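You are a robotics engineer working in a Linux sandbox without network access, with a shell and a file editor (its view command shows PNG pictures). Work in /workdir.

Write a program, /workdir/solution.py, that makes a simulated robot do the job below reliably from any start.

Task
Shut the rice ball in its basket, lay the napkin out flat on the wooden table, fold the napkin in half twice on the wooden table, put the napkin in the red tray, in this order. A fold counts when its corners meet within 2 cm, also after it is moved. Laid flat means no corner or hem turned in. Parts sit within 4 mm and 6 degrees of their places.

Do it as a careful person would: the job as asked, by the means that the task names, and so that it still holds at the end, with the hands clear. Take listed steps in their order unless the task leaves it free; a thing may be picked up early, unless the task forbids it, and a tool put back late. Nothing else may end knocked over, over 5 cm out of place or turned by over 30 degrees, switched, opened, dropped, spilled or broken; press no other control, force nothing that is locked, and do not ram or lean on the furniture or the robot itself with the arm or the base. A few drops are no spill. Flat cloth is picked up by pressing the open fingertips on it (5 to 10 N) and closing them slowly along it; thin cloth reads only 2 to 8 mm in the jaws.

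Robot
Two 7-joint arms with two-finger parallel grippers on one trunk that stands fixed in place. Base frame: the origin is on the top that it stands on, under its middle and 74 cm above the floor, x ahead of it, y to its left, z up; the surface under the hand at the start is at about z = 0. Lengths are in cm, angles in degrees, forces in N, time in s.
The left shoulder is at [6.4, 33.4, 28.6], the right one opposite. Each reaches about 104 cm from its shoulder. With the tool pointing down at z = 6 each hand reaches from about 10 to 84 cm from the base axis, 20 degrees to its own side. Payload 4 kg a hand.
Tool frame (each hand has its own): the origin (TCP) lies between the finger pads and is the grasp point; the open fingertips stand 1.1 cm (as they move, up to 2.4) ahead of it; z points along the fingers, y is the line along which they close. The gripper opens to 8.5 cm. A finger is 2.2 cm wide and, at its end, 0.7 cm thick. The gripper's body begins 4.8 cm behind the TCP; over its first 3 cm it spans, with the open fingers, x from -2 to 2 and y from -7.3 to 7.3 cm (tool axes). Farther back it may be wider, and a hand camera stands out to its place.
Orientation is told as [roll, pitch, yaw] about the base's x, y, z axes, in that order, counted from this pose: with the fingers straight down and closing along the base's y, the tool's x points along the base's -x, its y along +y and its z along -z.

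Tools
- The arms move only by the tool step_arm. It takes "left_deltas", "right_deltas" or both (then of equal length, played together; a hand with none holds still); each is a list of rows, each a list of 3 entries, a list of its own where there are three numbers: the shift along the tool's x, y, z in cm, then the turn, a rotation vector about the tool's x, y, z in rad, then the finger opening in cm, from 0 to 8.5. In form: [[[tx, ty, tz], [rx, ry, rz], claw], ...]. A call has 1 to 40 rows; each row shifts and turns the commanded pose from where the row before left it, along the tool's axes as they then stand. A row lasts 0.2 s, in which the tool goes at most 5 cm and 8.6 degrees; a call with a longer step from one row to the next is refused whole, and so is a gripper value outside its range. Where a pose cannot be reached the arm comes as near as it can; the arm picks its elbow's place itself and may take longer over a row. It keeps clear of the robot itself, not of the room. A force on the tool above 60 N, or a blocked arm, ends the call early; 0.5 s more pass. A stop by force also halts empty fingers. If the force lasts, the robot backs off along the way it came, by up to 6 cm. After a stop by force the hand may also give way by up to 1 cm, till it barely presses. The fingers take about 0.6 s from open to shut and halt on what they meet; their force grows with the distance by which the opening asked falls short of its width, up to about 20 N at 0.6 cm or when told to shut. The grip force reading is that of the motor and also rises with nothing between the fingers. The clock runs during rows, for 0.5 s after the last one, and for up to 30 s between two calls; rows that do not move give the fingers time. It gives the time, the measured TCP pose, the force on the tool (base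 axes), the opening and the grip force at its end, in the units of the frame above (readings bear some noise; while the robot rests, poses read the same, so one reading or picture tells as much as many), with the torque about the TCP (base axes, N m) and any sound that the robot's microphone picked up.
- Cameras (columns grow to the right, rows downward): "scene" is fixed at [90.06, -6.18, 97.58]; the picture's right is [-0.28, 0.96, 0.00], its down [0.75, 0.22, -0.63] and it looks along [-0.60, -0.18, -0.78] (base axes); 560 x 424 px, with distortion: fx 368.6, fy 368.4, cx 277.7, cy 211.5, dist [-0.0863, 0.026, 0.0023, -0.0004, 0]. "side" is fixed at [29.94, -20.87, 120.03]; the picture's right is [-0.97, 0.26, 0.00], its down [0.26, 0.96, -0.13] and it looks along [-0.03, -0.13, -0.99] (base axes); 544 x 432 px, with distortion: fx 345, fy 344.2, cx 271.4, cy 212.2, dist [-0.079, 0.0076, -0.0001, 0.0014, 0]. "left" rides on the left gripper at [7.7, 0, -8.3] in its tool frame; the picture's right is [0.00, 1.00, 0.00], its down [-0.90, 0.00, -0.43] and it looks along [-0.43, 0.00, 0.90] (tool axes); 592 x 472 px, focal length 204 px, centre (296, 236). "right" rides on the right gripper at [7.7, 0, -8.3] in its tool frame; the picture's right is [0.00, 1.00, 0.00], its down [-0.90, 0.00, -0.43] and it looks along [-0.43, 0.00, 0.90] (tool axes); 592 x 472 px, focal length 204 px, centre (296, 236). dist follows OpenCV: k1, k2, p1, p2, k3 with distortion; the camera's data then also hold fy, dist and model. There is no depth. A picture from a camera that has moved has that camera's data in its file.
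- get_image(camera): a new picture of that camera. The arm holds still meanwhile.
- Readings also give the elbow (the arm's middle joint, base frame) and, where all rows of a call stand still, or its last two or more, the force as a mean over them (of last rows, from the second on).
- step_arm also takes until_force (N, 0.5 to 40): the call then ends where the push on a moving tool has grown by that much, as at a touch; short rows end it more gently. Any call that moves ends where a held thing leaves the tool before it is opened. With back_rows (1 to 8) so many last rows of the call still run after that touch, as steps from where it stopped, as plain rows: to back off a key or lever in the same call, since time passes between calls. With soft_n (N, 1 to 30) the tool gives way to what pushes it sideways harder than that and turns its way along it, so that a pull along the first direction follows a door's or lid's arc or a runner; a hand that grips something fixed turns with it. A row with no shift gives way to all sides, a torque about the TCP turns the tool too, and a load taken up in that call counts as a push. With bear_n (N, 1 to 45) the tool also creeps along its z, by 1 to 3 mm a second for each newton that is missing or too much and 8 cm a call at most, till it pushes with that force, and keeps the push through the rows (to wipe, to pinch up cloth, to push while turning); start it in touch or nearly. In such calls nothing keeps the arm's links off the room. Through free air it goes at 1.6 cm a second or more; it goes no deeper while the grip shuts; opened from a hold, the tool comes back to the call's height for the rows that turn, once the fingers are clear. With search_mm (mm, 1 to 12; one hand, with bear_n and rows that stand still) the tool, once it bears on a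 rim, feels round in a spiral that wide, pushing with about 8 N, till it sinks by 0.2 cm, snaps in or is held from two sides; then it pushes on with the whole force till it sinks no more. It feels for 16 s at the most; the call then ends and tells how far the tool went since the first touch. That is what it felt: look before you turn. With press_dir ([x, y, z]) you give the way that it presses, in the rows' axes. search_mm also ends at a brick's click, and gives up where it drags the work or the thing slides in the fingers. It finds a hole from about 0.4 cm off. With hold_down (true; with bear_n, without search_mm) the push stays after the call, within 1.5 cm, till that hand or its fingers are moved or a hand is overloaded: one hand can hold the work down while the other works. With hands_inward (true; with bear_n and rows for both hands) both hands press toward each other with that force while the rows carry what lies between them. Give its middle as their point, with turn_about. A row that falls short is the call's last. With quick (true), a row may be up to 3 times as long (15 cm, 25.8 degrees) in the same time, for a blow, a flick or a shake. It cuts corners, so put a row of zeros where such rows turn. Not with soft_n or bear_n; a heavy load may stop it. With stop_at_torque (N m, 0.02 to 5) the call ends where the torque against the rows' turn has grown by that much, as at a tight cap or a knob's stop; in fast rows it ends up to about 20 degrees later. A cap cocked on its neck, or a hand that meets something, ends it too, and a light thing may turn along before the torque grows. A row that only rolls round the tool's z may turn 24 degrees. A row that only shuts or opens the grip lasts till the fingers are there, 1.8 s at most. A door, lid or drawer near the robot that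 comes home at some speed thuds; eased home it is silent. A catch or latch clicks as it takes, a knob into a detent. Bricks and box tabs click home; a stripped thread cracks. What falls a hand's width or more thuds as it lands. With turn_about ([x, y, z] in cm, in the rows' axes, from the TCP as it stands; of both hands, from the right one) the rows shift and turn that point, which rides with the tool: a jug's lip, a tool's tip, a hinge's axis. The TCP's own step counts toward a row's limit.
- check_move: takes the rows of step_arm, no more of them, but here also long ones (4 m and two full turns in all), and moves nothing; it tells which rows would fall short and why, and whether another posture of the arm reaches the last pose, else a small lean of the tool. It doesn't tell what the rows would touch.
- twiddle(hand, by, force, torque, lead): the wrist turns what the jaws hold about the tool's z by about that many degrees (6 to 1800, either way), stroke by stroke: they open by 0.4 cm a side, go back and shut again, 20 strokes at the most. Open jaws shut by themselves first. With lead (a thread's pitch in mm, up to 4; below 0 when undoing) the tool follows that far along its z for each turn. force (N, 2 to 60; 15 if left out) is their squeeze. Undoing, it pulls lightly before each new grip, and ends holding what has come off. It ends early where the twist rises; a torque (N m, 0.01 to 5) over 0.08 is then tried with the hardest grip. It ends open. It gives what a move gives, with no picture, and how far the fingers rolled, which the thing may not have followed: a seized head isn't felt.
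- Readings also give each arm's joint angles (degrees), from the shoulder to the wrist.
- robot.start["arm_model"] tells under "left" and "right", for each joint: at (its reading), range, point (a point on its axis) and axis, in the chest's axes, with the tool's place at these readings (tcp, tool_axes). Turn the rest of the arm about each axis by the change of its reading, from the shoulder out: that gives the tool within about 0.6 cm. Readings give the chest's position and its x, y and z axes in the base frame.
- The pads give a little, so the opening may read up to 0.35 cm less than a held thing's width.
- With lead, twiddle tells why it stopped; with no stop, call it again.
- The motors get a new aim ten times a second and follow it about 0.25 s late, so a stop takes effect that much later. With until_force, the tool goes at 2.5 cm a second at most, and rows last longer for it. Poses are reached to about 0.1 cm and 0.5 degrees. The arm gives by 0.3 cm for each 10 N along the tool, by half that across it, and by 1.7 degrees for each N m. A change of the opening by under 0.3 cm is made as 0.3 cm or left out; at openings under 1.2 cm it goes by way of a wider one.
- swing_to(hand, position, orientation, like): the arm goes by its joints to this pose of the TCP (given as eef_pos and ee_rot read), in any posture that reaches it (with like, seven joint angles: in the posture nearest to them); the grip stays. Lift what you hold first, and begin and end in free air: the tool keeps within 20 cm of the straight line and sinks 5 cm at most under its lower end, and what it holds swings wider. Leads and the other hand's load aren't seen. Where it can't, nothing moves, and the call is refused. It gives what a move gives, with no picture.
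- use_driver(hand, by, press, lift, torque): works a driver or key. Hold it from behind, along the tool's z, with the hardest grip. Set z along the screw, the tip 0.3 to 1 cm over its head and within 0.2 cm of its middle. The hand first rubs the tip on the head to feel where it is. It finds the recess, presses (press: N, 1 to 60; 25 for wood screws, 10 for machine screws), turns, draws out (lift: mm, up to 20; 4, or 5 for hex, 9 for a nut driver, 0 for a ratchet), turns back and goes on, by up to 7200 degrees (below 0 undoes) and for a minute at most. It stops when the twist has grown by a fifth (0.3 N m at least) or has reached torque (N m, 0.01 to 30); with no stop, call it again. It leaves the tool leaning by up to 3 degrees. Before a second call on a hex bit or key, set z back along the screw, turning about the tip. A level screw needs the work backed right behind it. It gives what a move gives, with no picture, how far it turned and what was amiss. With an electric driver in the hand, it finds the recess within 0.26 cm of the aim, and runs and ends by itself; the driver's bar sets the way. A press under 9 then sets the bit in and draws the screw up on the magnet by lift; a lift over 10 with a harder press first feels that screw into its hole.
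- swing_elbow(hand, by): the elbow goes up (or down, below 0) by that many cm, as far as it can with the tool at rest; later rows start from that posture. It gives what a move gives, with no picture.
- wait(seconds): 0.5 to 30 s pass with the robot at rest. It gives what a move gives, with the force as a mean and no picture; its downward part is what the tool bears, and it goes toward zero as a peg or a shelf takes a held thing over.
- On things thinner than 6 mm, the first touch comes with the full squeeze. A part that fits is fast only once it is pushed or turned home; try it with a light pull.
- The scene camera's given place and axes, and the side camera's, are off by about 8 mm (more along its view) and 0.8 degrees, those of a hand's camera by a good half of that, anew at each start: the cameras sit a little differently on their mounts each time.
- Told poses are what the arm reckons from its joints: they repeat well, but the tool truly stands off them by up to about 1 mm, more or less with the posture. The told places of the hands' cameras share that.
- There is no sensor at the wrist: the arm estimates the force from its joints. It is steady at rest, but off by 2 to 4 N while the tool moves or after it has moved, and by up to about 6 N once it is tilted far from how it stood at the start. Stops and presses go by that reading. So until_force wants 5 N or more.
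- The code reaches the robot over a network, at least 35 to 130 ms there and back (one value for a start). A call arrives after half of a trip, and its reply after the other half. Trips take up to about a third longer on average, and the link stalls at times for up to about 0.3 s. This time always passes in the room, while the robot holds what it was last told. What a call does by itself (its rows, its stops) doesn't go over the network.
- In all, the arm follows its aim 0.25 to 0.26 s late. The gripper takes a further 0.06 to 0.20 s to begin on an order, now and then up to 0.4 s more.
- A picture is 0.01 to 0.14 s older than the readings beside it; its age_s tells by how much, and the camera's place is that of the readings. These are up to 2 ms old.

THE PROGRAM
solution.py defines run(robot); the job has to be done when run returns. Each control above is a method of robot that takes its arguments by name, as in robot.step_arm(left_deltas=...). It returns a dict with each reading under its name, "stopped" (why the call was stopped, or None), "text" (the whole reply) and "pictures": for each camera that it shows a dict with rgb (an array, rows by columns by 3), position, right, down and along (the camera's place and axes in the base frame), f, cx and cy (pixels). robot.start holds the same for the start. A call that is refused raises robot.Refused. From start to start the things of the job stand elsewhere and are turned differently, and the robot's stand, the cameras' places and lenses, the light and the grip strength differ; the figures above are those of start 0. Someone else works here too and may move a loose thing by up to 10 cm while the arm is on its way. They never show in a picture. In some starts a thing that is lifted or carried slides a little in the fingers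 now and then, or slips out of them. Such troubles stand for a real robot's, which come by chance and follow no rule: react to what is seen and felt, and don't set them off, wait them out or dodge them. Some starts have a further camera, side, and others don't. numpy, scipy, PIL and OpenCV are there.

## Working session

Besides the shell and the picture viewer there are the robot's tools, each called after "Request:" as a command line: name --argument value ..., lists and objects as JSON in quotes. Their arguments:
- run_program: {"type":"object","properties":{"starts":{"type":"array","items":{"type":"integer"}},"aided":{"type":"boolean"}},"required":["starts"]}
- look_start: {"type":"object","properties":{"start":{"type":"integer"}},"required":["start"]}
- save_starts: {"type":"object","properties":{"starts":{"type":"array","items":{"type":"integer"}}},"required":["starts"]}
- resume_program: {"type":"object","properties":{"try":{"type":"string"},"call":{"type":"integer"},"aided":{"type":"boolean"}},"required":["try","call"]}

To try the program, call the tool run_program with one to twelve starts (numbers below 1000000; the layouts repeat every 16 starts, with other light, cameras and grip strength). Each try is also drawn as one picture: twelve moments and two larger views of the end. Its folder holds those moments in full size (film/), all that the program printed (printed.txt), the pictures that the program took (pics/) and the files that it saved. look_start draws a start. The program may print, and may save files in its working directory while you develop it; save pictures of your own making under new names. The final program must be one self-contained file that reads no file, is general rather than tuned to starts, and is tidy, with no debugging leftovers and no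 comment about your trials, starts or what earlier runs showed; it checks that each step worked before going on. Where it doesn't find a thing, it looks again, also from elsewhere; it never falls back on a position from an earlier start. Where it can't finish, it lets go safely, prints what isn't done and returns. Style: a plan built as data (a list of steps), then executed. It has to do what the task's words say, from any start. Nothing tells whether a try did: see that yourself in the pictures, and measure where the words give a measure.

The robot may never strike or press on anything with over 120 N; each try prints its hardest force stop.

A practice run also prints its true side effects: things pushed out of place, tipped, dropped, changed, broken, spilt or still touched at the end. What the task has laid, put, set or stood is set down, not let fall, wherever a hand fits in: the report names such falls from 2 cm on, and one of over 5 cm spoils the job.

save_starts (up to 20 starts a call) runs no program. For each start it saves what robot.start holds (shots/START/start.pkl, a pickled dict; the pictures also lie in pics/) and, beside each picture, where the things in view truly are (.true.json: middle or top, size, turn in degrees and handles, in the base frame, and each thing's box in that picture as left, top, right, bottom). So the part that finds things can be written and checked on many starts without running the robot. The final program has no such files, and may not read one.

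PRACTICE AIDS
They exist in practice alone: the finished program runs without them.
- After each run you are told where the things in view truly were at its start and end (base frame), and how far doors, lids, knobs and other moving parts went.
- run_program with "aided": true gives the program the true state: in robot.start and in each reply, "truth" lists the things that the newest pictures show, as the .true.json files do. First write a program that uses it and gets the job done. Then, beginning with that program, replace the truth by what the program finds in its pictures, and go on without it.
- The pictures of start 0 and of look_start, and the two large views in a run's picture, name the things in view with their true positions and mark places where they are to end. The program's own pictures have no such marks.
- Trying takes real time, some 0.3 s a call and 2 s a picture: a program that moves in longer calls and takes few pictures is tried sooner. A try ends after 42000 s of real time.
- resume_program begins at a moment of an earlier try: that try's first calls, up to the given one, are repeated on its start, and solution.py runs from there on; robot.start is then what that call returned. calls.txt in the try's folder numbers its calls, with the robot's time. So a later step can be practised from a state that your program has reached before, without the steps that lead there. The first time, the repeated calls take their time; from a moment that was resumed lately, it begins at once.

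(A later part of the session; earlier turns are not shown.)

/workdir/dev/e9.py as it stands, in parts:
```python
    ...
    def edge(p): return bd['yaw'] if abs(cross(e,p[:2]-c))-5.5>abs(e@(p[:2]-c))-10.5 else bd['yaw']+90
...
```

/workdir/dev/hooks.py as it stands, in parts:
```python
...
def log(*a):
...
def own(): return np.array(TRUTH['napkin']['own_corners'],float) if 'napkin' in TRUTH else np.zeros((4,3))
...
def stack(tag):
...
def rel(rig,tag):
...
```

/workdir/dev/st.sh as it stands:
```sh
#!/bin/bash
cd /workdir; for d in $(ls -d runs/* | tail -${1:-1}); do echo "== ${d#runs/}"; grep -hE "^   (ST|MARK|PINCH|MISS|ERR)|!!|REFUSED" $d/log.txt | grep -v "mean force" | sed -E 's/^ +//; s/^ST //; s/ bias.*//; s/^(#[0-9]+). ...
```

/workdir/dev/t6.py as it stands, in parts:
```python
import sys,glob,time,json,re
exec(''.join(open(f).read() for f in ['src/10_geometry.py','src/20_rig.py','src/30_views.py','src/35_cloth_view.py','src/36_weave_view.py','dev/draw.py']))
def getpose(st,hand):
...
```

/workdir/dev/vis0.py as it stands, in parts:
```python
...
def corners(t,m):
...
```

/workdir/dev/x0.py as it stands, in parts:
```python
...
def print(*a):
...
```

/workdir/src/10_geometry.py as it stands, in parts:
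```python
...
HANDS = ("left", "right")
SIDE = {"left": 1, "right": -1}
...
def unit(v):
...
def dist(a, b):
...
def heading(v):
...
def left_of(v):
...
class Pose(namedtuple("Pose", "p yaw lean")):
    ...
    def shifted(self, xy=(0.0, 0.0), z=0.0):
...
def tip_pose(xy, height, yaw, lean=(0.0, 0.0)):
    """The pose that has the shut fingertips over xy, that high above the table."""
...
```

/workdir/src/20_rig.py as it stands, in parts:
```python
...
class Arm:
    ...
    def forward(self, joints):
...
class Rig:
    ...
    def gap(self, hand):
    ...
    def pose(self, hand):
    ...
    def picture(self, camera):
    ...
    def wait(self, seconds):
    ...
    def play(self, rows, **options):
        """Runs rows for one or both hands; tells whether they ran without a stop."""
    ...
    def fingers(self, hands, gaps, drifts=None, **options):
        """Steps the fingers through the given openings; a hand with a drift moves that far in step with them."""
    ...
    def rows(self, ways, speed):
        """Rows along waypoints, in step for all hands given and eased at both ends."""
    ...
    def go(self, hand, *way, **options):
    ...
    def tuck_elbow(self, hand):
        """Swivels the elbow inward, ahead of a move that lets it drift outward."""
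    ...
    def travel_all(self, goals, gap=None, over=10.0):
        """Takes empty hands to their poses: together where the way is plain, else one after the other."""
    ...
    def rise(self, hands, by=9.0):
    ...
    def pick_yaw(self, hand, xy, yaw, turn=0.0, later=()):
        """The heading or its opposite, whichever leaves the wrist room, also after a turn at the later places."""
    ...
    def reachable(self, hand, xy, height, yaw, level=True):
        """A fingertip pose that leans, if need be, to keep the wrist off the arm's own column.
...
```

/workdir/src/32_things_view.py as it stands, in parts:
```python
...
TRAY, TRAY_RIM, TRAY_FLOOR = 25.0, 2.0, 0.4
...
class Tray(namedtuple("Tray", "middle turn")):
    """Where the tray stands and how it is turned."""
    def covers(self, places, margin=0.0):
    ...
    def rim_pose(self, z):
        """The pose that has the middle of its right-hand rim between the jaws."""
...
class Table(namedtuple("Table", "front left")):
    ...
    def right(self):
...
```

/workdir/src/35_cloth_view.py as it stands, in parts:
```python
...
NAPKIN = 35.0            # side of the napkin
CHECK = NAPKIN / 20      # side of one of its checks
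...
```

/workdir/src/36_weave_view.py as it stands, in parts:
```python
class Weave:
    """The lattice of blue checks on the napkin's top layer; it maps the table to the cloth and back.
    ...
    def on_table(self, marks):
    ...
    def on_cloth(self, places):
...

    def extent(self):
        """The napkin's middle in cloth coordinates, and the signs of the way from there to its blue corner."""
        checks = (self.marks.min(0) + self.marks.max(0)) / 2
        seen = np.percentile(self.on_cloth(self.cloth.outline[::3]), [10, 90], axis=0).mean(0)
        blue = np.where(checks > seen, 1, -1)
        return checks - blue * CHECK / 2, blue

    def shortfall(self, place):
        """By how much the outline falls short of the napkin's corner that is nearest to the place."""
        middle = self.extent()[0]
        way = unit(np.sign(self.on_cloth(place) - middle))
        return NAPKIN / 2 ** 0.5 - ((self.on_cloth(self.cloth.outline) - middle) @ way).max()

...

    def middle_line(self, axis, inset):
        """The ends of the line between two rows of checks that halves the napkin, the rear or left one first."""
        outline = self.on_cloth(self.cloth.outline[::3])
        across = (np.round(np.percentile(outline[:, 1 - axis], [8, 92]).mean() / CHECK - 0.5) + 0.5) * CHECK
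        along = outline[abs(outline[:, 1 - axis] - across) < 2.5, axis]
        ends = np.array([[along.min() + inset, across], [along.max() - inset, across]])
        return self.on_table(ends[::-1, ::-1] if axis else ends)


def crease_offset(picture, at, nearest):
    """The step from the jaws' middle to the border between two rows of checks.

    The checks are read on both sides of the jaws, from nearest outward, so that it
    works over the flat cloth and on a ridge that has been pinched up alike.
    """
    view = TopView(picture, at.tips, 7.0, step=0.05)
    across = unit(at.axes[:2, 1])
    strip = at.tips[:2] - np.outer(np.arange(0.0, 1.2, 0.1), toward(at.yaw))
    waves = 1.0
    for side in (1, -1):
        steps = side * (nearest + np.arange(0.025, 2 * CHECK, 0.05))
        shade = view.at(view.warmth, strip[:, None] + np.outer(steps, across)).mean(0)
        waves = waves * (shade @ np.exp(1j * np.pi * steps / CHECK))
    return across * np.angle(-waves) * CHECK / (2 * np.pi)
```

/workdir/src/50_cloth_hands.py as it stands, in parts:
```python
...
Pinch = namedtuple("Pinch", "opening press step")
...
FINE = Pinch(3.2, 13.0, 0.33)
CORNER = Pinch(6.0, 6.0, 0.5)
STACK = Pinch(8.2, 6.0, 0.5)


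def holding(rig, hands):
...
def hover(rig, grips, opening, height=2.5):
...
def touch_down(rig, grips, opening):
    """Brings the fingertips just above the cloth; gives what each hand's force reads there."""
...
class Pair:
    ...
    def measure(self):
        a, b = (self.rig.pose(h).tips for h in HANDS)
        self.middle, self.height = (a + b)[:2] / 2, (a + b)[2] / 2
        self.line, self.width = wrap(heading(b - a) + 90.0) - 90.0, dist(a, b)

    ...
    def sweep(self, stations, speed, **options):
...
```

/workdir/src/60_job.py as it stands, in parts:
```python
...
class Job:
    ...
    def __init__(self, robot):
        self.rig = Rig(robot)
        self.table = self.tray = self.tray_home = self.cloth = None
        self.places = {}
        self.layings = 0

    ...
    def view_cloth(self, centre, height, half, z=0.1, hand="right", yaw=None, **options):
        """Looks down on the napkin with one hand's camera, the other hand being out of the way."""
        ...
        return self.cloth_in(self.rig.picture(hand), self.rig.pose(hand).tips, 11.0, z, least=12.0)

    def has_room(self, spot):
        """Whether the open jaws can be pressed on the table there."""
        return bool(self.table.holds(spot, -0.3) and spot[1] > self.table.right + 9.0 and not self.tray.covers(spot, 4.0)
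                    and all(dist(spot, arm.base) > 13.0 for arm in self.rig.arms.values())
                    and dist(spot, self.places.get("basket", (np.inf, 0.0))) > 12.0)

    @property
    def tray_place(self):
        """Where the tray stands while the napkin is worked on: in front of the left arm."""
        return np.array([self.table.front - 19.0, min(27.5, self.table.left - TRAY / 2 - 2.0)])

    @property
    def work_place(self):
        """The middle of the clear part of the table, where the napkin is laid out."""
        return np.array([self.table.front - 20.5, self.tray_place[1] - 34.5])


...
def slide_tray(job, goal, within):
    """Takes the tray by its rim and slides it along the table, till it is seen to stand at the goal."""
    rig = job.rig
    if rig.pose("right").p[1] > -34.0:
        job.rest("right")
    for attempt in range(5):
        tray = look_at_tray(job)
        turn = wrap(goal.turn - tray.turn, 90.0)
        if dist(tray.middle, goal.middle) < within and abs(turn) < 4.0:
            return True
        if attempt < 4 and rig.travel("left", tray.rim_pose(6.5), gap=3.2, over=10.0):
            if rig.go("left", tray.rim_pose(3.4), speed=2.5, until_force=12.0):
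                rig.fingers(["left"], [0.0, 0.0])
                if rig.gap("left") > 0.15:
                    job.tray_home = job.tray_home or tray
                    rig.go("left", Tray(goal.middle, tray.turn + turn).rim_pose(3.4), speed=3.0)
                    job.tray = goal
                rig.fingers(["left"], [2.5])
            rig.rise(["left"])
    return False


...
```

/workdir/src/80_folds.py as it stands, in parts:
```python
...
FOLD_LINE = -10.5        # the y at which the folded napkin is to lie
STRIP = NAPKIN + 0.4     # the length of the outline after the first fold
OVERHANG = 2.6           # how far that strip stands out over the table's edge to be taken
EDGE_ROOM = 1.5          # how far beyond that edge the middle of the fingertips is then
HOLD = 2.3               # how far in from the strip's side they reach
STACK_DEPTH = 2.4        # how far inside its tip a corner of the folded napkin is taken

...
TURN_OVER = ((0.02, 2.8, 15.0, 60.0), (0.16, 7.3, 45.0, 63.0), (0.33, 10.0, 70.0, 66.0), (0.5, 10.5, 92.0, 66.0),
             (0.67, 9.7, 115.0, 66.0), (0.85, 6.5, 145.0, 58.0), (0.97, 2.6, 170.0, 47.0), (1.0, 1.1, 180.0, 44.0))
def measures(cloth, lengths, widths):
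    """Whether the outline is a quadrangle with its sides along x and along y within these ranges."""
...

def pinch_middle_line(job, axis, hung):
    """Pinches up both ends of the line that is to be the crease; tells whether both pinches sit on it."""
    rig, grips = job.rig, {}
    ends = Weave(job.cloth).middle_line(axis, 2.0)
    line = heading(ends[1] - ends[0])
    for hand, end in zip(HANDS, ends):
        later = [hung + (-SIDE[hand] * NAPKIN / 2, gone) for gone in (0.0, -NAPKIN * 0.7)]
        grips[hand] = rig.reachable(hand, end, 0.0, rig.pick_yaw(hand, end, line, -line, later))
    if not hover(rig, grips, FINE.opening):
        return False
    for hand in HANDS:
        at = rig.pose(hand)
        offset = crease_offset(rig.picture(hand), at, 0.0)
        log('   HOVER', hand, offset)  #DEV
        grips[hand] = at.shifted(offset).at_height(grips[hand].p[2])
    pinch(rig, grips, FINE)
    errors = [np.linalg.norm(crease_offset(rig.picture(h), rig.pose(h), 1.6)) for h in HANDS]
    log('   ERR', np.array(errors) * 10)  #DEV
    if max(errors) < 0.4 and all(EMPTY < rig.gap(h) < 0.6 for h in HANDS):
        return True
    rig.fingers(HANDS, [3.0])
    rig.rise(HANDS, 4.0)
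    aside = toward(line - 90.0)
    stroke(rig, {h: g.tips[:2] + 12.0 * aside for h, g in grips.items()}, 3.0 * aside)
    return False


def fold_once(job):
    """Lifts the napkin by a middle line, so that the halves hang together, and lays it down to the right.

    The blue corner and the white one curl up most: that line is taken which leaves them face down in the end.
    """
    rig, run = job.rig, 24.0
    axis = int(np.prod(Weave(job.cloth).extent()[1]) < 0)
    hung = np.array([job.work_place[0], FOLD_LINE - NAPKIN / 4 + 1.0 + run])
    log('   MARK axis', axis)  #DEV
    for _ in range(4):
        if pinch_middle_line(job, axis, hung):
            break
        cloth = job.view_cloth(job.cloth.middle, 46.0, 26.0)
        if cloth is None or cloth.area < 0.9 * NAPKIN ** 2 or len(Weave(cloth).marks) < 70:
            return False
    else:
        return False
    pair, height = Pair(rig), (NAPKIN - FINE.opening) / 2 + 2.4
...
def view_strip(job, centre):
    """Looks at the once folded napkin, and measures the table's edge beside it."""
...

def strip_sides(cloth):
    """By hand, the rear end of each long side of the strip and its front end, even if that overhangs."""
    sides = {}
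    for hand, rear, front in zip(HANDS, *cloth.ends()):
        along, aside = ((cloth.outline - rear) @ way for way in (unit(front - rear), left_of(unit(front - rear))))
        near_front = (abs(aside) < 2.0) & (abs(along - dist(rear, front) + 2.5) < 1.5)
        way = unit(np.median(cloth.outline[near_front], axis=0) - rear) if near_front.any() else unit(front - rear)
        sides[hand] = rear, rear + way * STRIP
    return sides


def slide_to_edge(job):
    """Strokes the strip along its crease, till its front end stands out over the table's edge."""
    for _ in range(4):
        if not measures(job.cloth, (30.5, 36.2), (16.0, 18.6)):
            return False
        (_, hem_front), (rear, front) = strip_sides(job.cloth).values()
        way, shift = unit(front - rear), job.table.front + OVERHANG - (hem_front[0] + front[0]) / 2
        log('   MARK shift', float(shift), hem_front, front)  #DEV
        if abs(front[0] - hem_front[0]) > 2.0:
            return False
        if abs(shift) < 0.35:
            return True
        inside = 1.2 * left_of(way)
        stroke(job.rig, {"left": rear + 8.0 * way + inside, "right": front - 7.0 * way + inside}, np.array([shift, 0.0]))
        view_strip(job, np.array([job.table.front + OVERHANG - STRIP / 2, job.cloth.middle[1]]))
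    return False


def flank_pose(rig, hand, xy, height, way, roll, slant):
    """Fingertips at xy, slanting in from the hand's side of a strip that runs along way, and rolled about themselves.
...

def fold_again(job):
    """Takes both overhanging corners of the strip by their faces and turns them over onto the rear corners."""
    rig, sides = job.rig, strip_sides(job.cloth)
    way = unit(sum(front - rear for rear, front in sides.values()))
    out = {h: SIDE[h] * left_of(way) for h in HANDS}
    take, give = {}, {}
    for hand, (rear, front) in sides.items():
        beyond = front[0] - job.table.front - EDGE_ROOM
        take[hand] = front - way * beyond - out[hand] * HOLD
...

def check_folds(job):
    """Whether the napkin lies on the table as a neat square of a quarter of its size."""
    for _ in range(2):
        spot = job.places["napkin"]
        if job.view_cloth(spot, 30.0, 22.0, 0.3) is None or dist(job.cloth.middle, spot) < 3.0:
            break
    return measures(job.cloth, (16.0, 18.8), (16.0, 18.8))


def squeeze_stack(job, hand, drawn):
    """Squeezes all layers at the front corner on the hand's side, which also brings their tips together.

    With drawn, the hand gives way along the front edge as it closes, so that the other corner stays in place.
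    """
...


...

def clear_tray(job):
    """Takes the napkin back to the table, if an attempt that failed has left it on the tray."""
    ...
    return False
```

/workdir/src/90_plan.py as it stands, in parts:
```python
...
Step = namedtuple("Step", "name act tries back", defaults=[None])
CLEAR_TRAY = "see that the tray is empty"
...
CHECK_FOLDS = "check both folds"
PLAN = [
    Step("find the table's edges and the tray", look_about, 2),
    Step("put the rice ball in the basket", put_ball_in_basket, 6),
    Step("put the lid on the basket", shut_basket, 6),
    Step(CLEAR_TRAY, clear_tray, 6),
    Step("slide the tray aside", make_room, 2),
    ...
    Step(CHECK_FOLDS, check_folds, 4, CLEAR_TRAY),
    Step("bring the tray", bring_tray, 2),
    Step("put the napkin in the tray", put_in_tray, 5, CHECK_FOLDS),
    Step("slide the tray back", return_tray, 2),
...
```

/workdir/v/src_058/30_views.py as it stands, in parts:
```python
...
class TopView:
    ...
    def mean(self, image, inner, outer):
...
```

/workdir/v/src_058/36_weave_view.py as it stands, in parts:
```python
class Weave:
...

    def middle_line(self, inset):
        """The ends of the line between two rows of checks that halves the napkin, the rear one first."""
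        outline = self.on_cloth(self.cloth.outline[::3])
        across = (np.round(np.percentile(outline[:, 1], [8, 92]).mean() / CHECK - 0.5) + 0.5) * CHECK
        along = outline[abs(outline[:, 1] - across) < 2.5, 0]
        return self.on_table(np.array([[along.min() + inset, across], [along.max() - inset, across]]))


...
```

View /workdir/v/a.png

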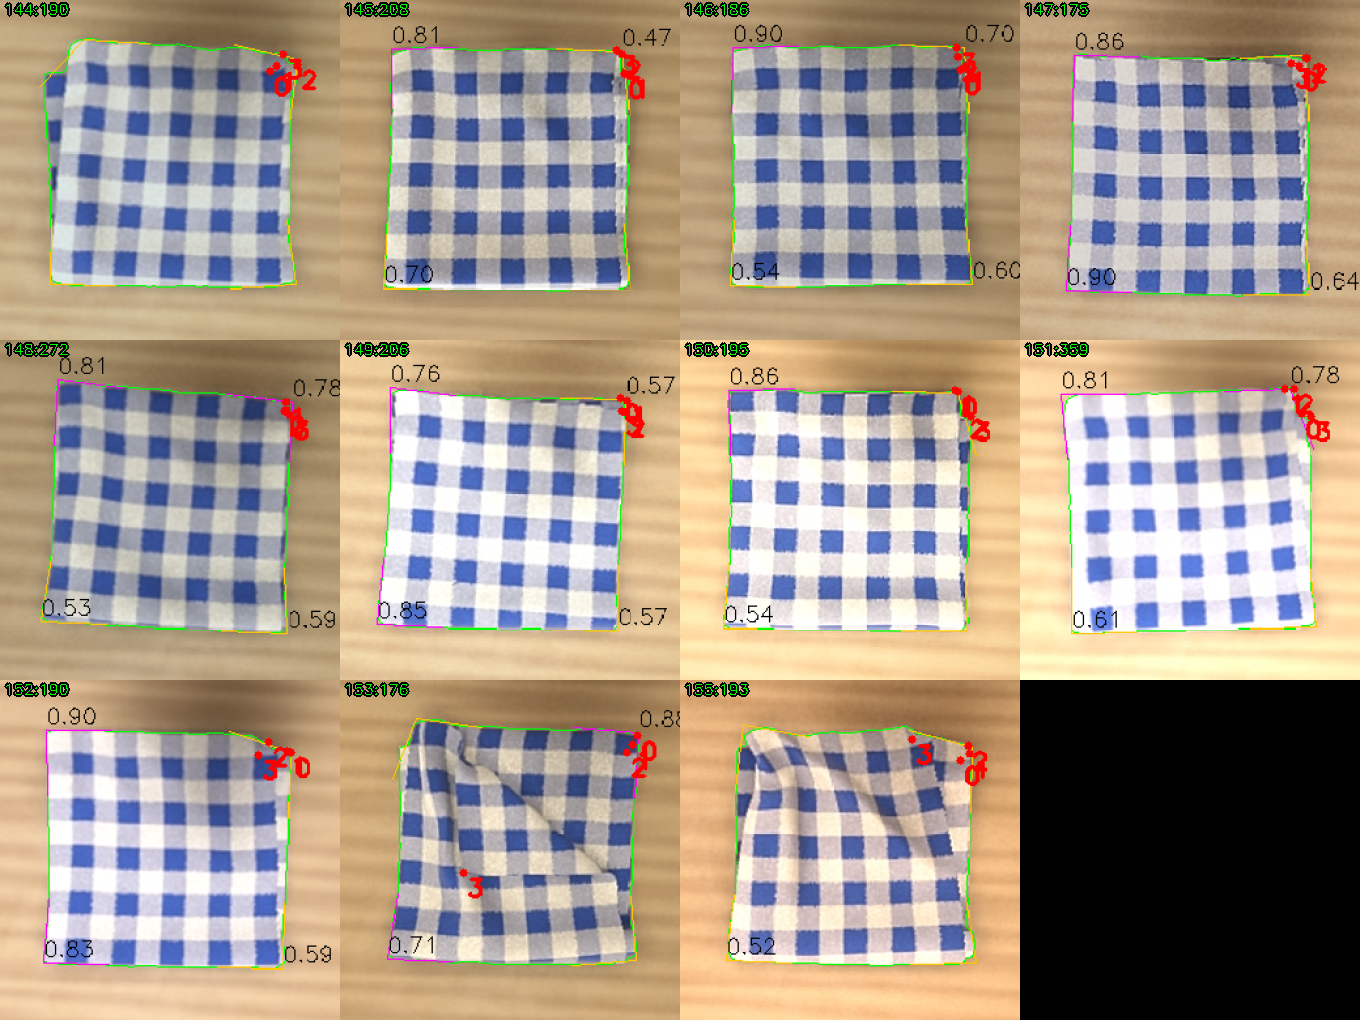

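View /workdir/v/b.png

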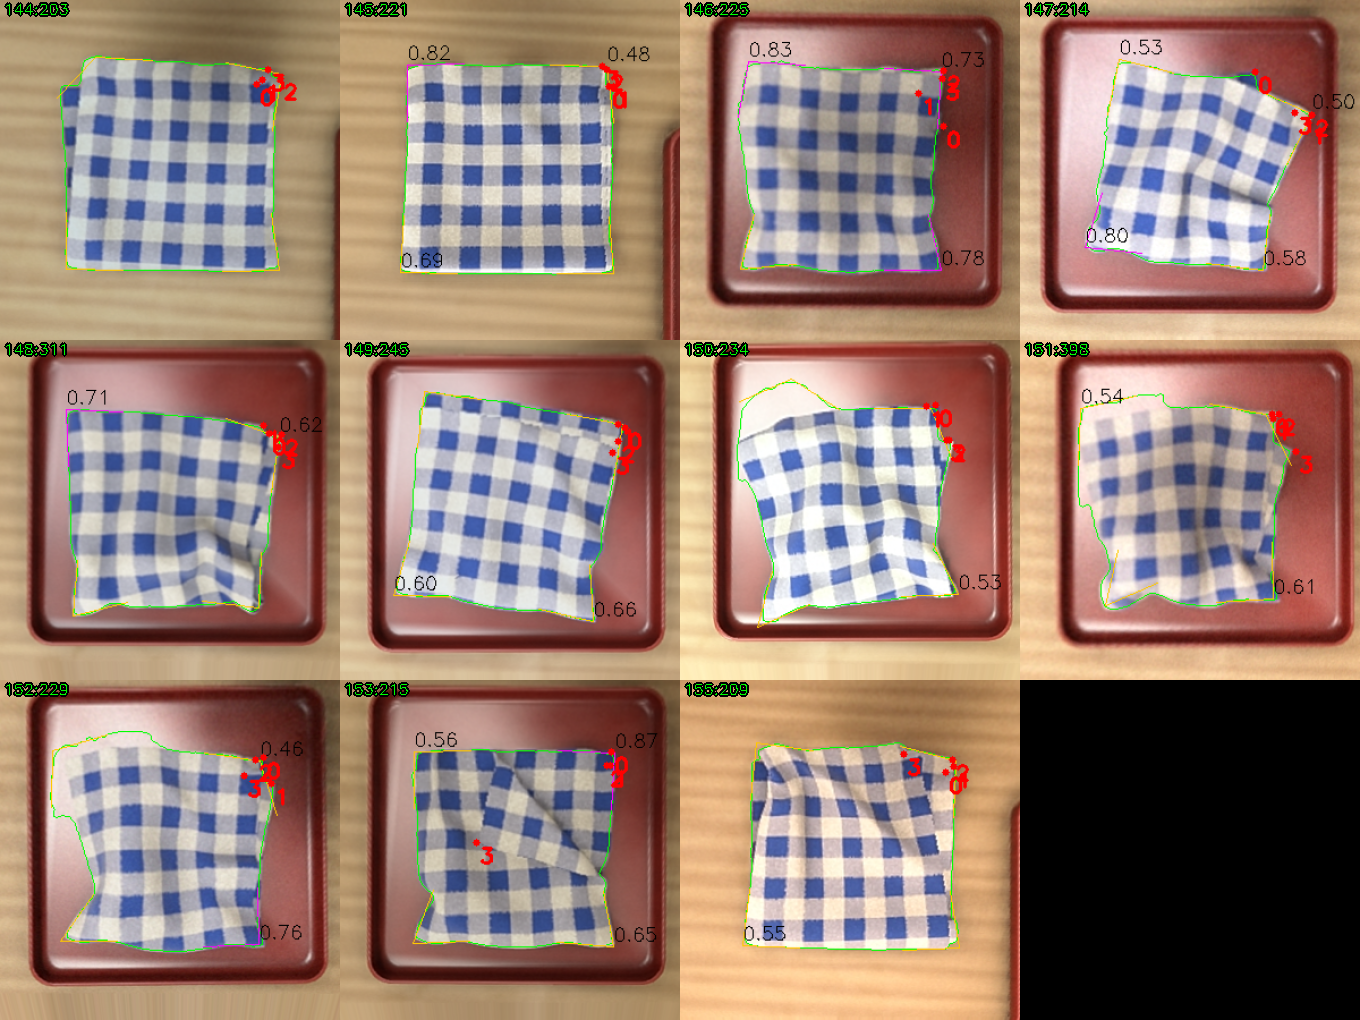

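```bash
cd /workdir
cat > dev/t17.py <<'E'
import re,sys,glob,numpy as np
P=lambda l:np.array([[float(v) for v in m] for m in re.findall(r'\((\S+) (\S+)\|(\S+)\)',l)])
for d in sorted(glob.glob('runs/%s_start*'%sys.argv[1])):
    L=open(d+'/log.txt').read().split('\n')
    ab=[np.array(eval(l.split('abs ')[1])) for l in L if 'MARK abs' in l]
    if len(ab)<3: continue
    s,h,f=ab[-3:]; fr=np.argsort(-s[:,0])[:2]; re_=np.argsort(s[:,0])[:2]
    dn=P([l for l in L if 'ST down' in l][-1]); fe=P([l for l in L if 'ST free' in l][-1]); m=lambda c:(c[fr,:2].mean(0)-c[re_,:2].mean(0))
    i=max(k for k,l in enumerate(L) if 'ST down' in l); pos=re.findall(r'[LR] (\[.*?\]) (\[.*?\])',L[i-2])
    print(d[-3:],'len',m(s)[0].round(1),m(h)[0].round(1),'down',m(dn).round(1),'free',m(fe).round(1),'flop',(m(fe)-m(dn)).round(1),'held',h[fr].mean(0).round(1),pos[0],pos[1][1],[l.strip()[9:] for l in L if 'MARK rel down' in l][-1].replace('l c','')[5:] if 0 else '')
E
python3 dev/t17.py 069; d=runs/069_start150; grep -A3 -E "SHOT" $d/log.txt | grep pic | tr '\n' ' '; grep -B4 "SHOT in" $d/log.txt | cut -c1-200 | head -3; grep -A6 "SHOT in" $d/log.txt | cut -c1-220
```

```text
144 len 35.2 35.2 down [-0.2  0.2] free [-0.7  1.4] flop [-0.4  1.2] held [58.8 -2.3  1.6] ('[23.5,-2.4,3.0]', '[44,0,169]') [-44,0,-162] 
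145 len 34.3 34.8 down [-1. -1.] free [-1.8 -0.6] flop [-0.8  0.4] held [58.6 -2.4  1.2] ('[23.1,-3.1,2.8]', '[44,0,169]') [-44,0,-161] 
146 len 34.8 35.0 down [ 0.6 -0.7] free [-1.2 -0.4] flop [-1.8  0.3] held [57.8 -2.2  1.8] ('[23.0,-3.1,3.0]', '[45,0,167]') [-45,0,-161] 
147 len 34.4 34.4 down [ 0.7 -1. ] free [-0.1 -0.2] flop [-0.8  0.8] held [58.2 -2.7  0.9] ('[24.5,-2.5,3.0]', '[44,0,171]') [-44,0,-162] 
148 len 35.0 34.5 down [ 0.8 -0.8] free [-0.6 -0.1] flop [-1.4  0.6] held [57.9 -1.8  1.2] ('[23.8,-3.1,2.8]', '[44,0,169]') [-44,0,-159] 
149 len 34.3 34.8 down [ 2.  -0.6] free [ 1. -0.] flop [-1.   0.5] held [58.2 -2.4  1.4] ('[25.2,-2.6,2.8]', '[44,0,172]') [-44,0,-160] 
150 len 35.0 33.7 down [-0.4 -1.2] free [-1.8 -0.9] flop [-1.5  0.4] held [58.2 -2.2  1.2] ('[23.7,-3.0,2.9]', '[44,0,170]') [-44,0,-161] 
151 len 35.2 35.3 down [-1.  -1.4] free [-2.  -1.3] flop [-1.   0.1] held [58.9 -2.6  1.4] ('[23.1,-3.6,2.9]', '[44,0,170]') [-44,0,-159] 
152 len 34.2 34.2 down [ 0.4 -1.7] free [-0.3 -2. ] flop [-0.8 -0.3] held [57.8 -2.6  1. ] ('[24.0,-2.8,2.8]', '[44,0,171]') [-44,0,-161] 
153 len 35.2 34.3 down [ 4.8 -6.3] free [ 4.2 -6. ] flop [-0.6  0.2] held [58.5 -4.   0.1] ('[23.9,-2.9,2.8]', '[44,0,170]') [-44,0,-158] 
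155 len 34.6 34.5 down [ 0.2 -1.6] free [-1.1 -1.9] flop [-1.2 -0.3] held [53.4 -3.4  0.9] ('[19.3,-3.4,2.9]', '[44,0,161]') [-44,0,-145] 
#182 pic left #183 pic right #185 pic left #186 pic right #178 t=352.8 step_ L [59.2,2.3,10.2] [-60,0,-11] g5.21/0 F[-2,-1,0] el[43,31,49] j7=-135 
#179 t=354.5 swing L [59.2,2.3,10.2] [-60,0,-11] g5.21/0 F[-2,-2,-1] el[42,24,48] j7=-131 
#180 t=356.3 swing R [59.4,-23.1,10.3] [60,0,13] g5.21/0 F[-2,1,-3] el[44,-38,46] j7=-125 
   SHOT in True
#182 pic left
#183 pic right
#184 t=365.3 step_ L [58.5,-1.8,1.4] [-60,0,-11] g0.19/24 F[-2,-4,-2] el[44,22,42] j7=-126 R [58.6,-19.0,1.4] [60,0,13] g0.19/13 F[-1,5,-2] el[46,-36,40] j7=-120 
   PINCH [0.19,0.19]
   MARK abs [[58.3,-2.1,1.3],[58.1,-2.2,1.2],[24.3,-2.2,0.1],[24.7,-1.9,0.2]]
   MARK rel held l c0 [0.2,-0.1,-2.1] l c1 [0.3,-0.0,-2.0]
```

```bash
cd /workdir && for s in 144 145 146 147 148 149 150 151 152 153 155; do echo -n "$s "; grep -A3 "SHOT in" runs/069_start$s/log.txt | tail -1 | grep -oE "F\[[^]]*\]" | tr '\n' ' '; echo; done; f() { grep -A2 "SHOT $2" runs/069_start$1/log.txt | grep pic | tr -d '#' | while read n x c; do printf "runs/069_start$1/p%03d_$c.png " $n; done; }; python3 dev/pm.py v/a.png 4 400 $(f 150 in) $(f 150 held) $(f 149 in) $(f 149 held) $(f 155 in) $(f 155 held)
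```

```text
144 F[1,-4,1] F[-3,2,-1] 
145 F[2,-5,-1] F[-2,4,4] 
146 F[-2,-3,0] F[-2,2,2] 
147 F[-2,0,3] F[0,4,1] 
148 F[2,0,0] F[0,2,-2] 
149 F[0,-5,-2] F[1,5,1] 
150 F[-2,-4,-2] F[-1,5,-2] 
151 F[0,-7,0] F[2,3,3] 
152 F[1,-4,2] F[1,3,1] 
153 F[3,-4,3] F[-1,5,1] 
155 F[2,-3,1] F[-3,4,1] 
```

View /workdir/v/a.png

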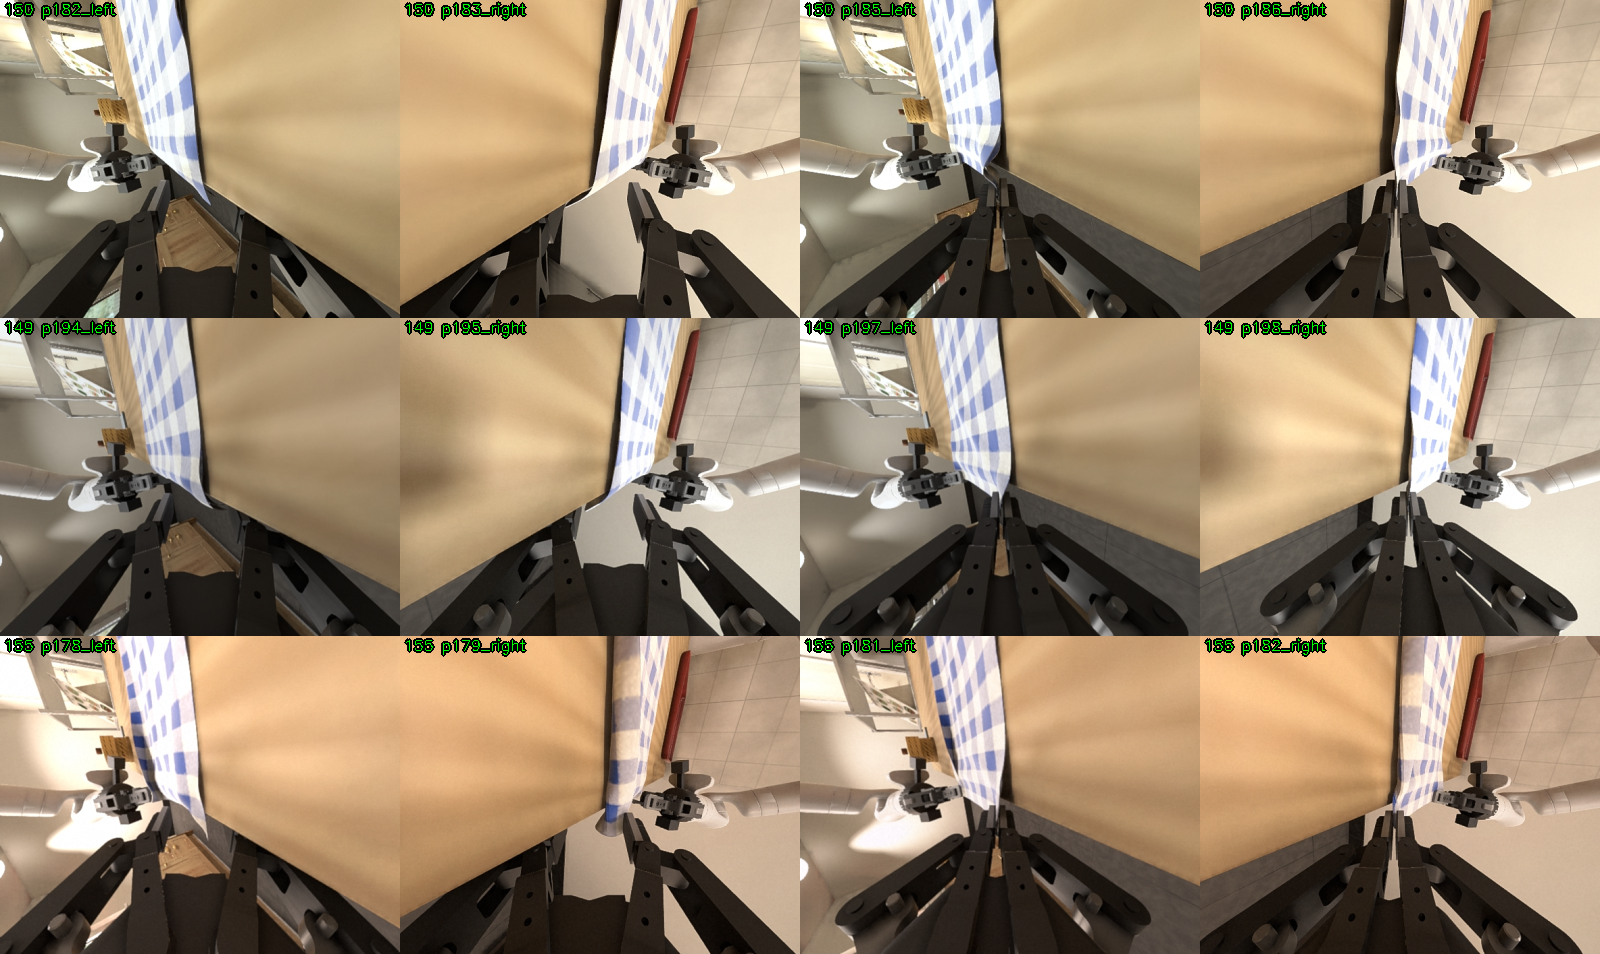

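```bash
cd /workdir && cp -r src v/src_069
python3 - <<'E'
def sub(f,a,b):
    s=open('src/'+f).read(); assert s.count(a)==1,(f,a,s.count(a)); open('src/'+f,'w').write(s.replace(a,b))
def between(f,a,b,new):
    s=open('src/'+f).read(); i=s.index(a); k=s.index(b,i) if b else len(s); open('src/'+f,'w').write(s[:i]+new+s[k:])
F='80_folds.py'
between(F,'def pinch_middle_line','    if not hover(rig, grips, FINE','''def pinch_middle_line(job, hung):
    """Pinches up both ends of the line that is to be the crease; tells whether both pinches sit on it."""
    rig, grips = job.rig, {}
    ends = Weave(job.cloth).middle_line(2.0)
    line = heading(ends[1] - ends[0])
    for hand, end in zip(HANDS, ends):
        later = [hung + (-SIDE[hand] * NAPKIN / 2, gone) for gone in (0.0, -NAPKIN * 0.7)]
        grips[hand] = rig.reachable(hand, end, 0.0, rig.pick_yaw(hand, end, line, -line, later))
''')
between(F,'def fold_once','    for _ in range(4):','''def fold_once(job):
    """Lifts the napkin by its middle line, so that the halves hang together, and lays it down to the right."""
    rig, run = job.rig, 24.0
    hung = np.array([job.work_place[0], FOLD_LINE - NAPKIN / 4 + 1.0 + run])
''')
sub(F,'pinch_middle_line(job, axis, hung)','pinch_middle_line(job, hung)')
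between('36_weave_view.py','    def middle_line','\n\ndef crease_offset','''    def middle_line(self, inset):
        """The rear and the front end of the line between two rows of checks that halves the napkin."""
        outline = self.on_cloth(self.cloth.outline[::3])
        across = (np.round(np.percentile(outline[:, 1], [8, 92]).mean() / CHECK - 0.5) + 0.5) * CHECK
        along = outline[abs(outline[:, 1] - across) < 2.5, 0]
        return self.on_table(np.array([[along.min() + inset, across], [along.max() - inset, across]]))
''')
between('36_weave_view.py','    def extent','    def shortfall','''    @property
    def middle(self):
        """The napkin's middle in cloth coordinates; it lies half a check off the middle of the blue ones."""
        checks = (self.marks.min(0) + self.marks.max(0)) / 2
        seen = np.percentile(self.on_cloth(self.cloth.outline[::3]), [10, 90], axis=0).mean(0)
        return checks - np.where(checks > seen, 1, -1) * CHECK / 2

''')
s=open('src/36_weave_view.py').read().replace('self.extent()[0]','self.middle'); open('src/36_weave_view.py','w').write(s)
sub(F,'def strip_sides(cloth):\n    """By hand, the rear end of each long side of the strip and its front end, even if that overhangs."""','def sides_of(cloth, length):\n    """By hand, the rear end of each side of the folded napkin and its front end, even if that overhangs."""')
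sub(F,'rear + way * STRIP','rear + way * length')
sub(F,'strip_sides(job.cloth).values()','sides_of(job.cloth, STRIP).values()')
between(F,'def fold_again','def check_folds','''class Flanks:
    """Both hands at the sides of the napkin's overhanging end, which they take by its faces."""

    def __init__(self, job, length, hold):
        self.rig, self.sides = job.rig, sides_of(job.cloth, length)
        self.way = unit(sum(front - rear for rear, front in self.sides.values()))
        self.out = {h: SIDE[h] * left_of(self.way) for h in HANDS}
        self.spots = {h: front - self.way * (front[0] - job.table.front - EDGE_ROOM) - self.out[h] * hold
                      for h, (_, front) in self.sides.items()}

    def follow(self, stations, speed=1.5, **options):
        """Moves through stations, each of which gives the fingertips' places by hand, their height, roll and slant."""
        return self.rig.sweep({h: [flank_pose(self.rig, h, spots[h], height, self.way, roll, slant)
                                   for spots, height, roll, slant in stations] for h in HANDS}, speed, **options)

    def beside(self, ahead, aside):
        return {h: spot + self.way * ahead + self.out[h] * aside for h, spot in self.spots.items()}

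    def take(self):
        rig = self.rig
        above = {h: flank_pose(rig, h, spot, 9.0, self.way, 0.0, 60.0) for h, spot in self.beside(1.0, 4.5).items()}
        if not rig.travel_all(above, gap=6.0):
            return False
        for hand in HANDS:
            rig.tuck_elbow(hand)
        way_in = [(self.beside(ahead, aside), -1.3, 0.0, 60.0) for ahead, aside in ((1.0, 4.5), (0.0, 2.8), (0.0, -1.0))]
        stack('slid'); log('   MARK abs', own())  #DEV
        if not self.follow(way_in, 2.0, until_force=10.0):
            return False
        rig.fingers(HANDS, np.linspace(5.3, 1.8, 6), {h: np.r_[self.way * 0.2 + self.out[h], 1.3] for h in HANDS})
        rig.fingers(HANDS, [1.2, 0.0, 0.0])
        log('   PINCH', [rig.gap(h) for h in HANDS]); log('   MARK abs', own()); rel(rig, 'held')  #DEV
        return holding(rig, HANDS)

    def release(self):
        """Opens the jaws a little and draws them out to the sides."""
        rig = self.rig
        stack('down'); rel(rig, 'down')  #DEV
        rig.sweep({h: [rig.pose(h).shifted(z=0.5)] for h in HANDS}, 0.3, gap=2.0)
        rig.sweep({h: [rig.pose(h).shifted(self.out[h] * aside, up) for aside, up in ((3.8, 0.0), (5.0, 3.0), (5.0, 10.0))]
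                   for h in HANDS}, 1.5)
        stack('free'); log('   MARK abs', own())  #DEV


def fold_again(job):
    """Takes both overhanging corners of the strip by their faces and turns them over onto the rear corners."""
    flanks = Flanks(job, STRIP, HOLD)
    if not flanks.take():
        flanks.release()
        view_strip(job, job.cloth.middle)
        return False
    goals = {h: rear + flanks.way * 0.7 - flanks.out[h] * HOLD for h, (rear, _) in flanks.sides.items()}
    for part in (TURN_OVER[:5], TURN_OVER[5:6], TURN_OVER[6:7], TURN_OVER[7:]):
        flanks.follow([({h: spot + (goals[h] - spot) * share for h, spot in flanks.spots.items()}, *rest) for share, *rest in part])
        log('   SHOT'); job.rig.picture('left'); job.rig.picture('right')  #DEV
    flanks.release()
    job.places["napkin"] = np.mean(list(goals.values()), axis=0) + flanks.way * NAPKIN / 4
    return True


''')
between(F,'def squeeze_stack','def clear_tray','''def shove(rig, spot, facing, goal):
    """Presses the wide open fingertips on the folded napkin, draws them to the goal, and turns them to face forward."""
    turn = -heading(facing)
    grip = tip_pose(spot, 0.4, rig.pick_yaw("right", spot, -turn, turn, [goal]))
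    hover(rig, {"right": grip}, 8.2)
    force = 4.0 + touch_down(rig, {"right": grip}, 8.2)["right"]
    rig.fingers(["right"], [8.2] * 6, bear_n=force)
    at = rig.pose("right")
    rig.play(rig.rows({"right": [at.shifted(goal - spot)._replace(yaw=at.yaw + turn)]}, 1.0), bear_n=force)
    rig.rise(["right"], 6.0)
    stack('shoved')  #DEV


def turn_to_edge(job):
    """Turns the folded napkin's open side to the front, and slides it out over the table's edge."""
    rear, front = job.cloth.ends()
    job.depth = (dist(*rear) + dist(*front)) / 2
    side, facing = (rear[0] + front[0]) / 2, left_of(unit(front[0] - rear[0]))
    for overhang in (-1.5, OVERHANG, OVERHANG, OVERHANG):
        goal = np.array([job.table.front + overhang, FOLD_LINE])
        shove(job.rig, side - 6.5 * facing, facing, goal - (6.5, 0.0))
        if not measures(view_strip(job, goal - (NAPKIN / 4, 0.0)), (13.0, 19.0), (15.5, 19.0)):
            return False
        (_, left), (_, right) = sides_of(job.cloth, job.depth).values()
        side, facing = (left + right) / 2, left_of(unit(right - left))
        log('   MARK side', side - (job.table.front + OVERHANG, FOLD_LINE), heading(facing))  #DEV
        if abs(side[0] - job.table.front - OVERHANG) < 0.4 and abs(heading(facing)) < 3.0:
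            return True
    return False


def bring_tray(job):
    """Slides the tray behind the napkin, which lies at the table's edge."""
    return slide_tray(job, Tray(np.array([job.table.front - 29.0, 0.0]), 0.0), 1.2)


def put_in_tray(job):
    """Lifts the folded napkin by its open side, so that its corners are held together, and lays it into the tray."""
    flanks = Flanks(job, job.depth, STACK_HOLD)
    if not flanks.take():
        flanks.release()
        return False
    here = np.mean(list(flanks.spots.values()), axis=0)
    there = job.tray.middle + flanks.way * (NAPKIN / 4 - 1.0)

    def stations(origin, path):
        return [({h: spot - here + origin + flanks.way * ahead for h, spot in flanks.spots.items()}, *rest) for ahead, *rest in path]

    flanks.follow(stations(here, LIFT_OFF) + stations(there, LAY_DOWN[:1]), 2.0)
    job.rig.wait(1.0)
    stack('hung'); log('   MARK held', [job.rig.gap(h) for h in HANDS])  #DEV
    flanks.follow(stations(there, LAY_DOWN[1:]), 1.5)
    flanks.release()
    cloth = job.view_cloth(job.tray.middle, 30.0, 22.0, TRAY_FLOOR + 0.3, beside_tray=False)
    stack('tray')  #DEV
    return measures(cloth, (15.5, 19.2), (15.5, 19.2)) and job.tray.covers(cloth.outline).all()


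''')
sub(F,'STACK_DEPTH = 2.4        # how far inside its tip a corner of the folded napkin is taken','STACK_HOLD = 3.2         # and from the side of the twice folded napkin')
sub(F,'''44.0))

''','''44.0))

# Into the tray: how far the fingertips are ahead of their first or last place, their height, roll and slant.
LIFT_OFF = ((-0.5, 3.0, 15.0, 60.0), (-5.0, 10.0, 45.0, 58.0), (-12.0, 16.0, 60.0, 55.0), (-16.0, 20.5, 70.0, 52.0))
LAY_DOWN = ((-18.5, 20.0, 70.0, 52.0), (-17.0, 16.5, 70.0, 52.0), (-13.5, 13.8, 60.0, 50.0), (-7.5, 9.0, 40.0, 46.0),
            (-1.8, 3.8, 12.0, 42.0), (0.0, 1.9, 0.0, 40.0))

''')
sub('60_job.py','''rig.go("left", Tray(goal.middle, tray.turn + turn).rim_pose(3.4), speed=3.0)''','''halfway = (min(tray.middle[0], goal.middle[0]), (tray.middle[1] + goal.middle[1]) / 2)
                    way = Tray(np.array(halfway), tray.turn + turn / 2), Tray(goal.middle, tray.turn + turn)
                    rig.go("left", *[at.rim_pose(3.4) for at in way], speed=3.0)''')
sub('60_job.py','self.table = self.tray = self.tray_home = self.cloth = None','self.table = self.tray = self.tray_home = self.cloth = self.depth = None')
sub('90_plan.py','''    Step("bring the tray"''','''    Step("turn the napkin's open side to the table's edge", turn_to_edge, 4, CLEAR_TRAY),
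    Step("bring the tray"''')
sub('90_plan.py','put_in_tray, 5, CHECK_FOLDS','put_in_tray, 5, CLEAR_TRAY')
sub('50_cloth_hands.py','STACK = Pinch(8.2, 6.0, 0.5)\n','')
E
dev/bv.sh dev/from.py "first='slide_to_edge',park=1"
```

```text
(no output)
```

Request:
resume_program --try "058_start135" --call 206 --aided true

```text
start 135: the program ran to its end; ended at 611 s after 90 calls; force stops 0; side effects: rice tray was pushed out of place; picture: runs/070_start135/film.png
truly, at the start (base frame, cm): rice basket middle [46.9, -50.3, 4.0], turned -159.0 degrees; sticky rice ball middle [43.5, -64.8, 3.2], turned -84.0 degrees; woven lid middle [37.5, -82.7, 3.6], turned 156.0 degrees; napkin middle [11.8, -75.6, 1.5], its own corners [[15.7, -74.7, 0.1], [19.6, -83.1, 0.9], [7.6, -87.1, 0.1], [5.1, -62.4, 0.1]], 31% lying open; wooden table top [16.5, -22.5, 0.0], turned -90.0 degrees; rice tray top [33.0, 5.8, 0.4], turned 71.0 degrees; red tray middle [33.0, 5.8, 1.0], turned 71.0 degrees; rice board middle [44.2, -73.2, 0.5], turned 76.0 degrees
truly, at the end (base frame, cm): rice basket middle [47.0, -50.3, 4.0], turned -159.0 degrees; woven lid middle [47.0, -50.3, 7.6], turned 156.0 degrees; napkin middle [28.4, 1.6, 1.0], its own corners [[36.4, 9.3, 0.5], [36.7, 9.0, 0.5], [36.1, 10.3, 0.7], [36.5, 8.9, 1.3]], 25% lying open; wooden table top [16.5, -22.5, 0.0], turned -90.0 degrees; rice tray top [27.5, 0.1, 0.4], turned 90.0 degrees; red tray middle [27.5, 0.1, 1.0], turned 90.0 degrees
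```

```bash
cd /workdir && dev/st.sh | tail -n +10; d=runs/070_start135; grep -E "SIDES" $d/log.txt | cut -c1-120; python3 dev/pm.py v/a.png 4 400 $(grep -A2 "SHOT" $d/log.txt | grep pic | tr -d '#' | while read n x c; do printf "$d/p%03d_$c.png " $n; done)
```

```text
MARK abs [[23.0,3.6,0.1],[23.1,4.0,0.1],[58.5,4.1,-0.2],[57.6,4.1,-0.1]]
PINCH [0.22,0.18]
MARK abs [[23.4,3.4,0.1],[23.5,3.9,0.1],[58.5,3.8,1.0],[57.7,4.2,1.2]]
MARK rel held l c2 [-0.1,0.1,-1.9] l c3 [0.8,0.0,-2.2]
down 3.7/2.5 (-0.4 0.3|0.1) (-0.4 0.8|0.1) (0.4 -0.3|2.5) (1.9 -0.3|2.8) o0.25 t2.8
MARK rel down l c0 [-1.3,-1.9,-0.4] l c1 [-1.4,-2.3,-0.7] l c2 [-0.4,0.0,-1.9] l c3 [1.0,-0.1,-2.4]
free 1.4/1.3 (-0.1 -0.2|0.1) (0.1 0.2|0.1) (-0.4 -0.4|0.5) (0.8 0.2|1.0) o0.25 t2.2
MARK abs [[23.3,3.6,0.1],[23.5,4.0,0.1],[23.0,3.4,0.5],[24.2,4.0,1.0]]
MARK STEP fold_again True
MISS  [0.4,0.5,0.9,1.1,1.3,1.4] top 2.20 open 0.25
MARK STEP check_folds True
shoved 1.3/1.1 (-0.2 0.1|0.1) (0.2 -0.1|0.1) (-0.2 0.2|0.2) (0.3 -0.8|0.8) o0.25 t2.3
MARK edge 0.05
MISS  [0.1,0.4,0.5,1.0,1.2,1.3] top 2.30 open 0.25
MARK side [-4.0,0.3] -1.02
shoved 1.5/1.3 (-0.2 0.1|-0.4) (0.1 -0.1|-0.6) (-0.1 0.3|0.2) (0.4 -0.8|0.5) o0.25 t2.2
MARK edge 0.10
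MISS  [0.5,0.6,0.9,1.3,1.3,1.5] top 2.20 open 0.25
MARK side [-0.1,-0.2] -0.76
MARK STEP turn_to_edge True
MARK STEP bring_tray True
slid 1.5/1.3 (-0.2 0.1|-0.4) (0.1 -0.1|-0.6) (-0.1 0.3|0.2) (0.4 -0.8|0.5) o0.25 t2.2
MARK abs [[58.1,-1.9,-0.4],[58.5,-2.1,-0.6],[58.2,-1.7,0.2],[58.8,-2.8,0.5]]
PINCH [0.44,0.41]
MARK abs [[58.1,-2.3,1.5],[58.6,-2.5,1.3],[58.3,-2.0,1.9],[58.8,-3.1,1.3]]
MARK rel held l c0 [0.6,0.1,-2.9] l c1 [0.1,0.2,-2.7] l c2 [0.5,-0.1,-3.4] l c3 [-0.2,-0.1,-2.2]
hung 1.4/1.4 (0.0 0.3|21.0) (0.0 -0.3|21.3) (0.0 0.7|21.3) (-0.3 -0.7|21.2) o0.07 t21.3
MARK held [0.37,0.37]
down 1.4/1.1 (-0.4 0.1|4.1) (0.2 -0.1|3.9) (-0.2 0.2|4.5) (0.5 -0.6|3.6) o0.23 t4.5
MARK rel down l c0 [0.9,0.0,-2.9] l c1 [0.3,0.1,-2.7] l c2 [0.8,-0.1,-3.3] l c3 [-0.1,-0.0,-2.2]
free 1.6/1.5 (-0.1 0.2|0.5) (0.2 -0.2|0.5) (-0.4 1.2|0.7) (0.0 -0.2|1.3) o0.25 t3.5
MARK abs [[36.4,9.3,0.5],[36.7,9.0,0.5],[36.1,10.3,0.7],[36.5,8.9,1.3]]
tray 1.6/1.5 (-0.1 0.2|0.5) (0.2 -0.2|0.5) (-0.4 1.2|0.7) (0.0 -0.2|1.3) o0.25 t3.5
MISS  [0.4,0.8,0.9,1.1,1.4,1.6] top 3.50 open 0.25
MARK STEP put_in_tray False
   SIDES [34.8,35.4] [17.6,17.3] fill 1.039
   SIDES [32.6,32.9] [17.4,17.7] fill 1.029
   SIDES [16.4,17.3] [17.6,18.2] fill 1.067
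   SIDES [17.0,18.2] [17.4,17.0] fill 1.065
   SIDES [15.0,15.3] [17.4,17.7] fill 1.047
   SIDES [16.3,16.4] [17.3,16.5] fill 1.092
```

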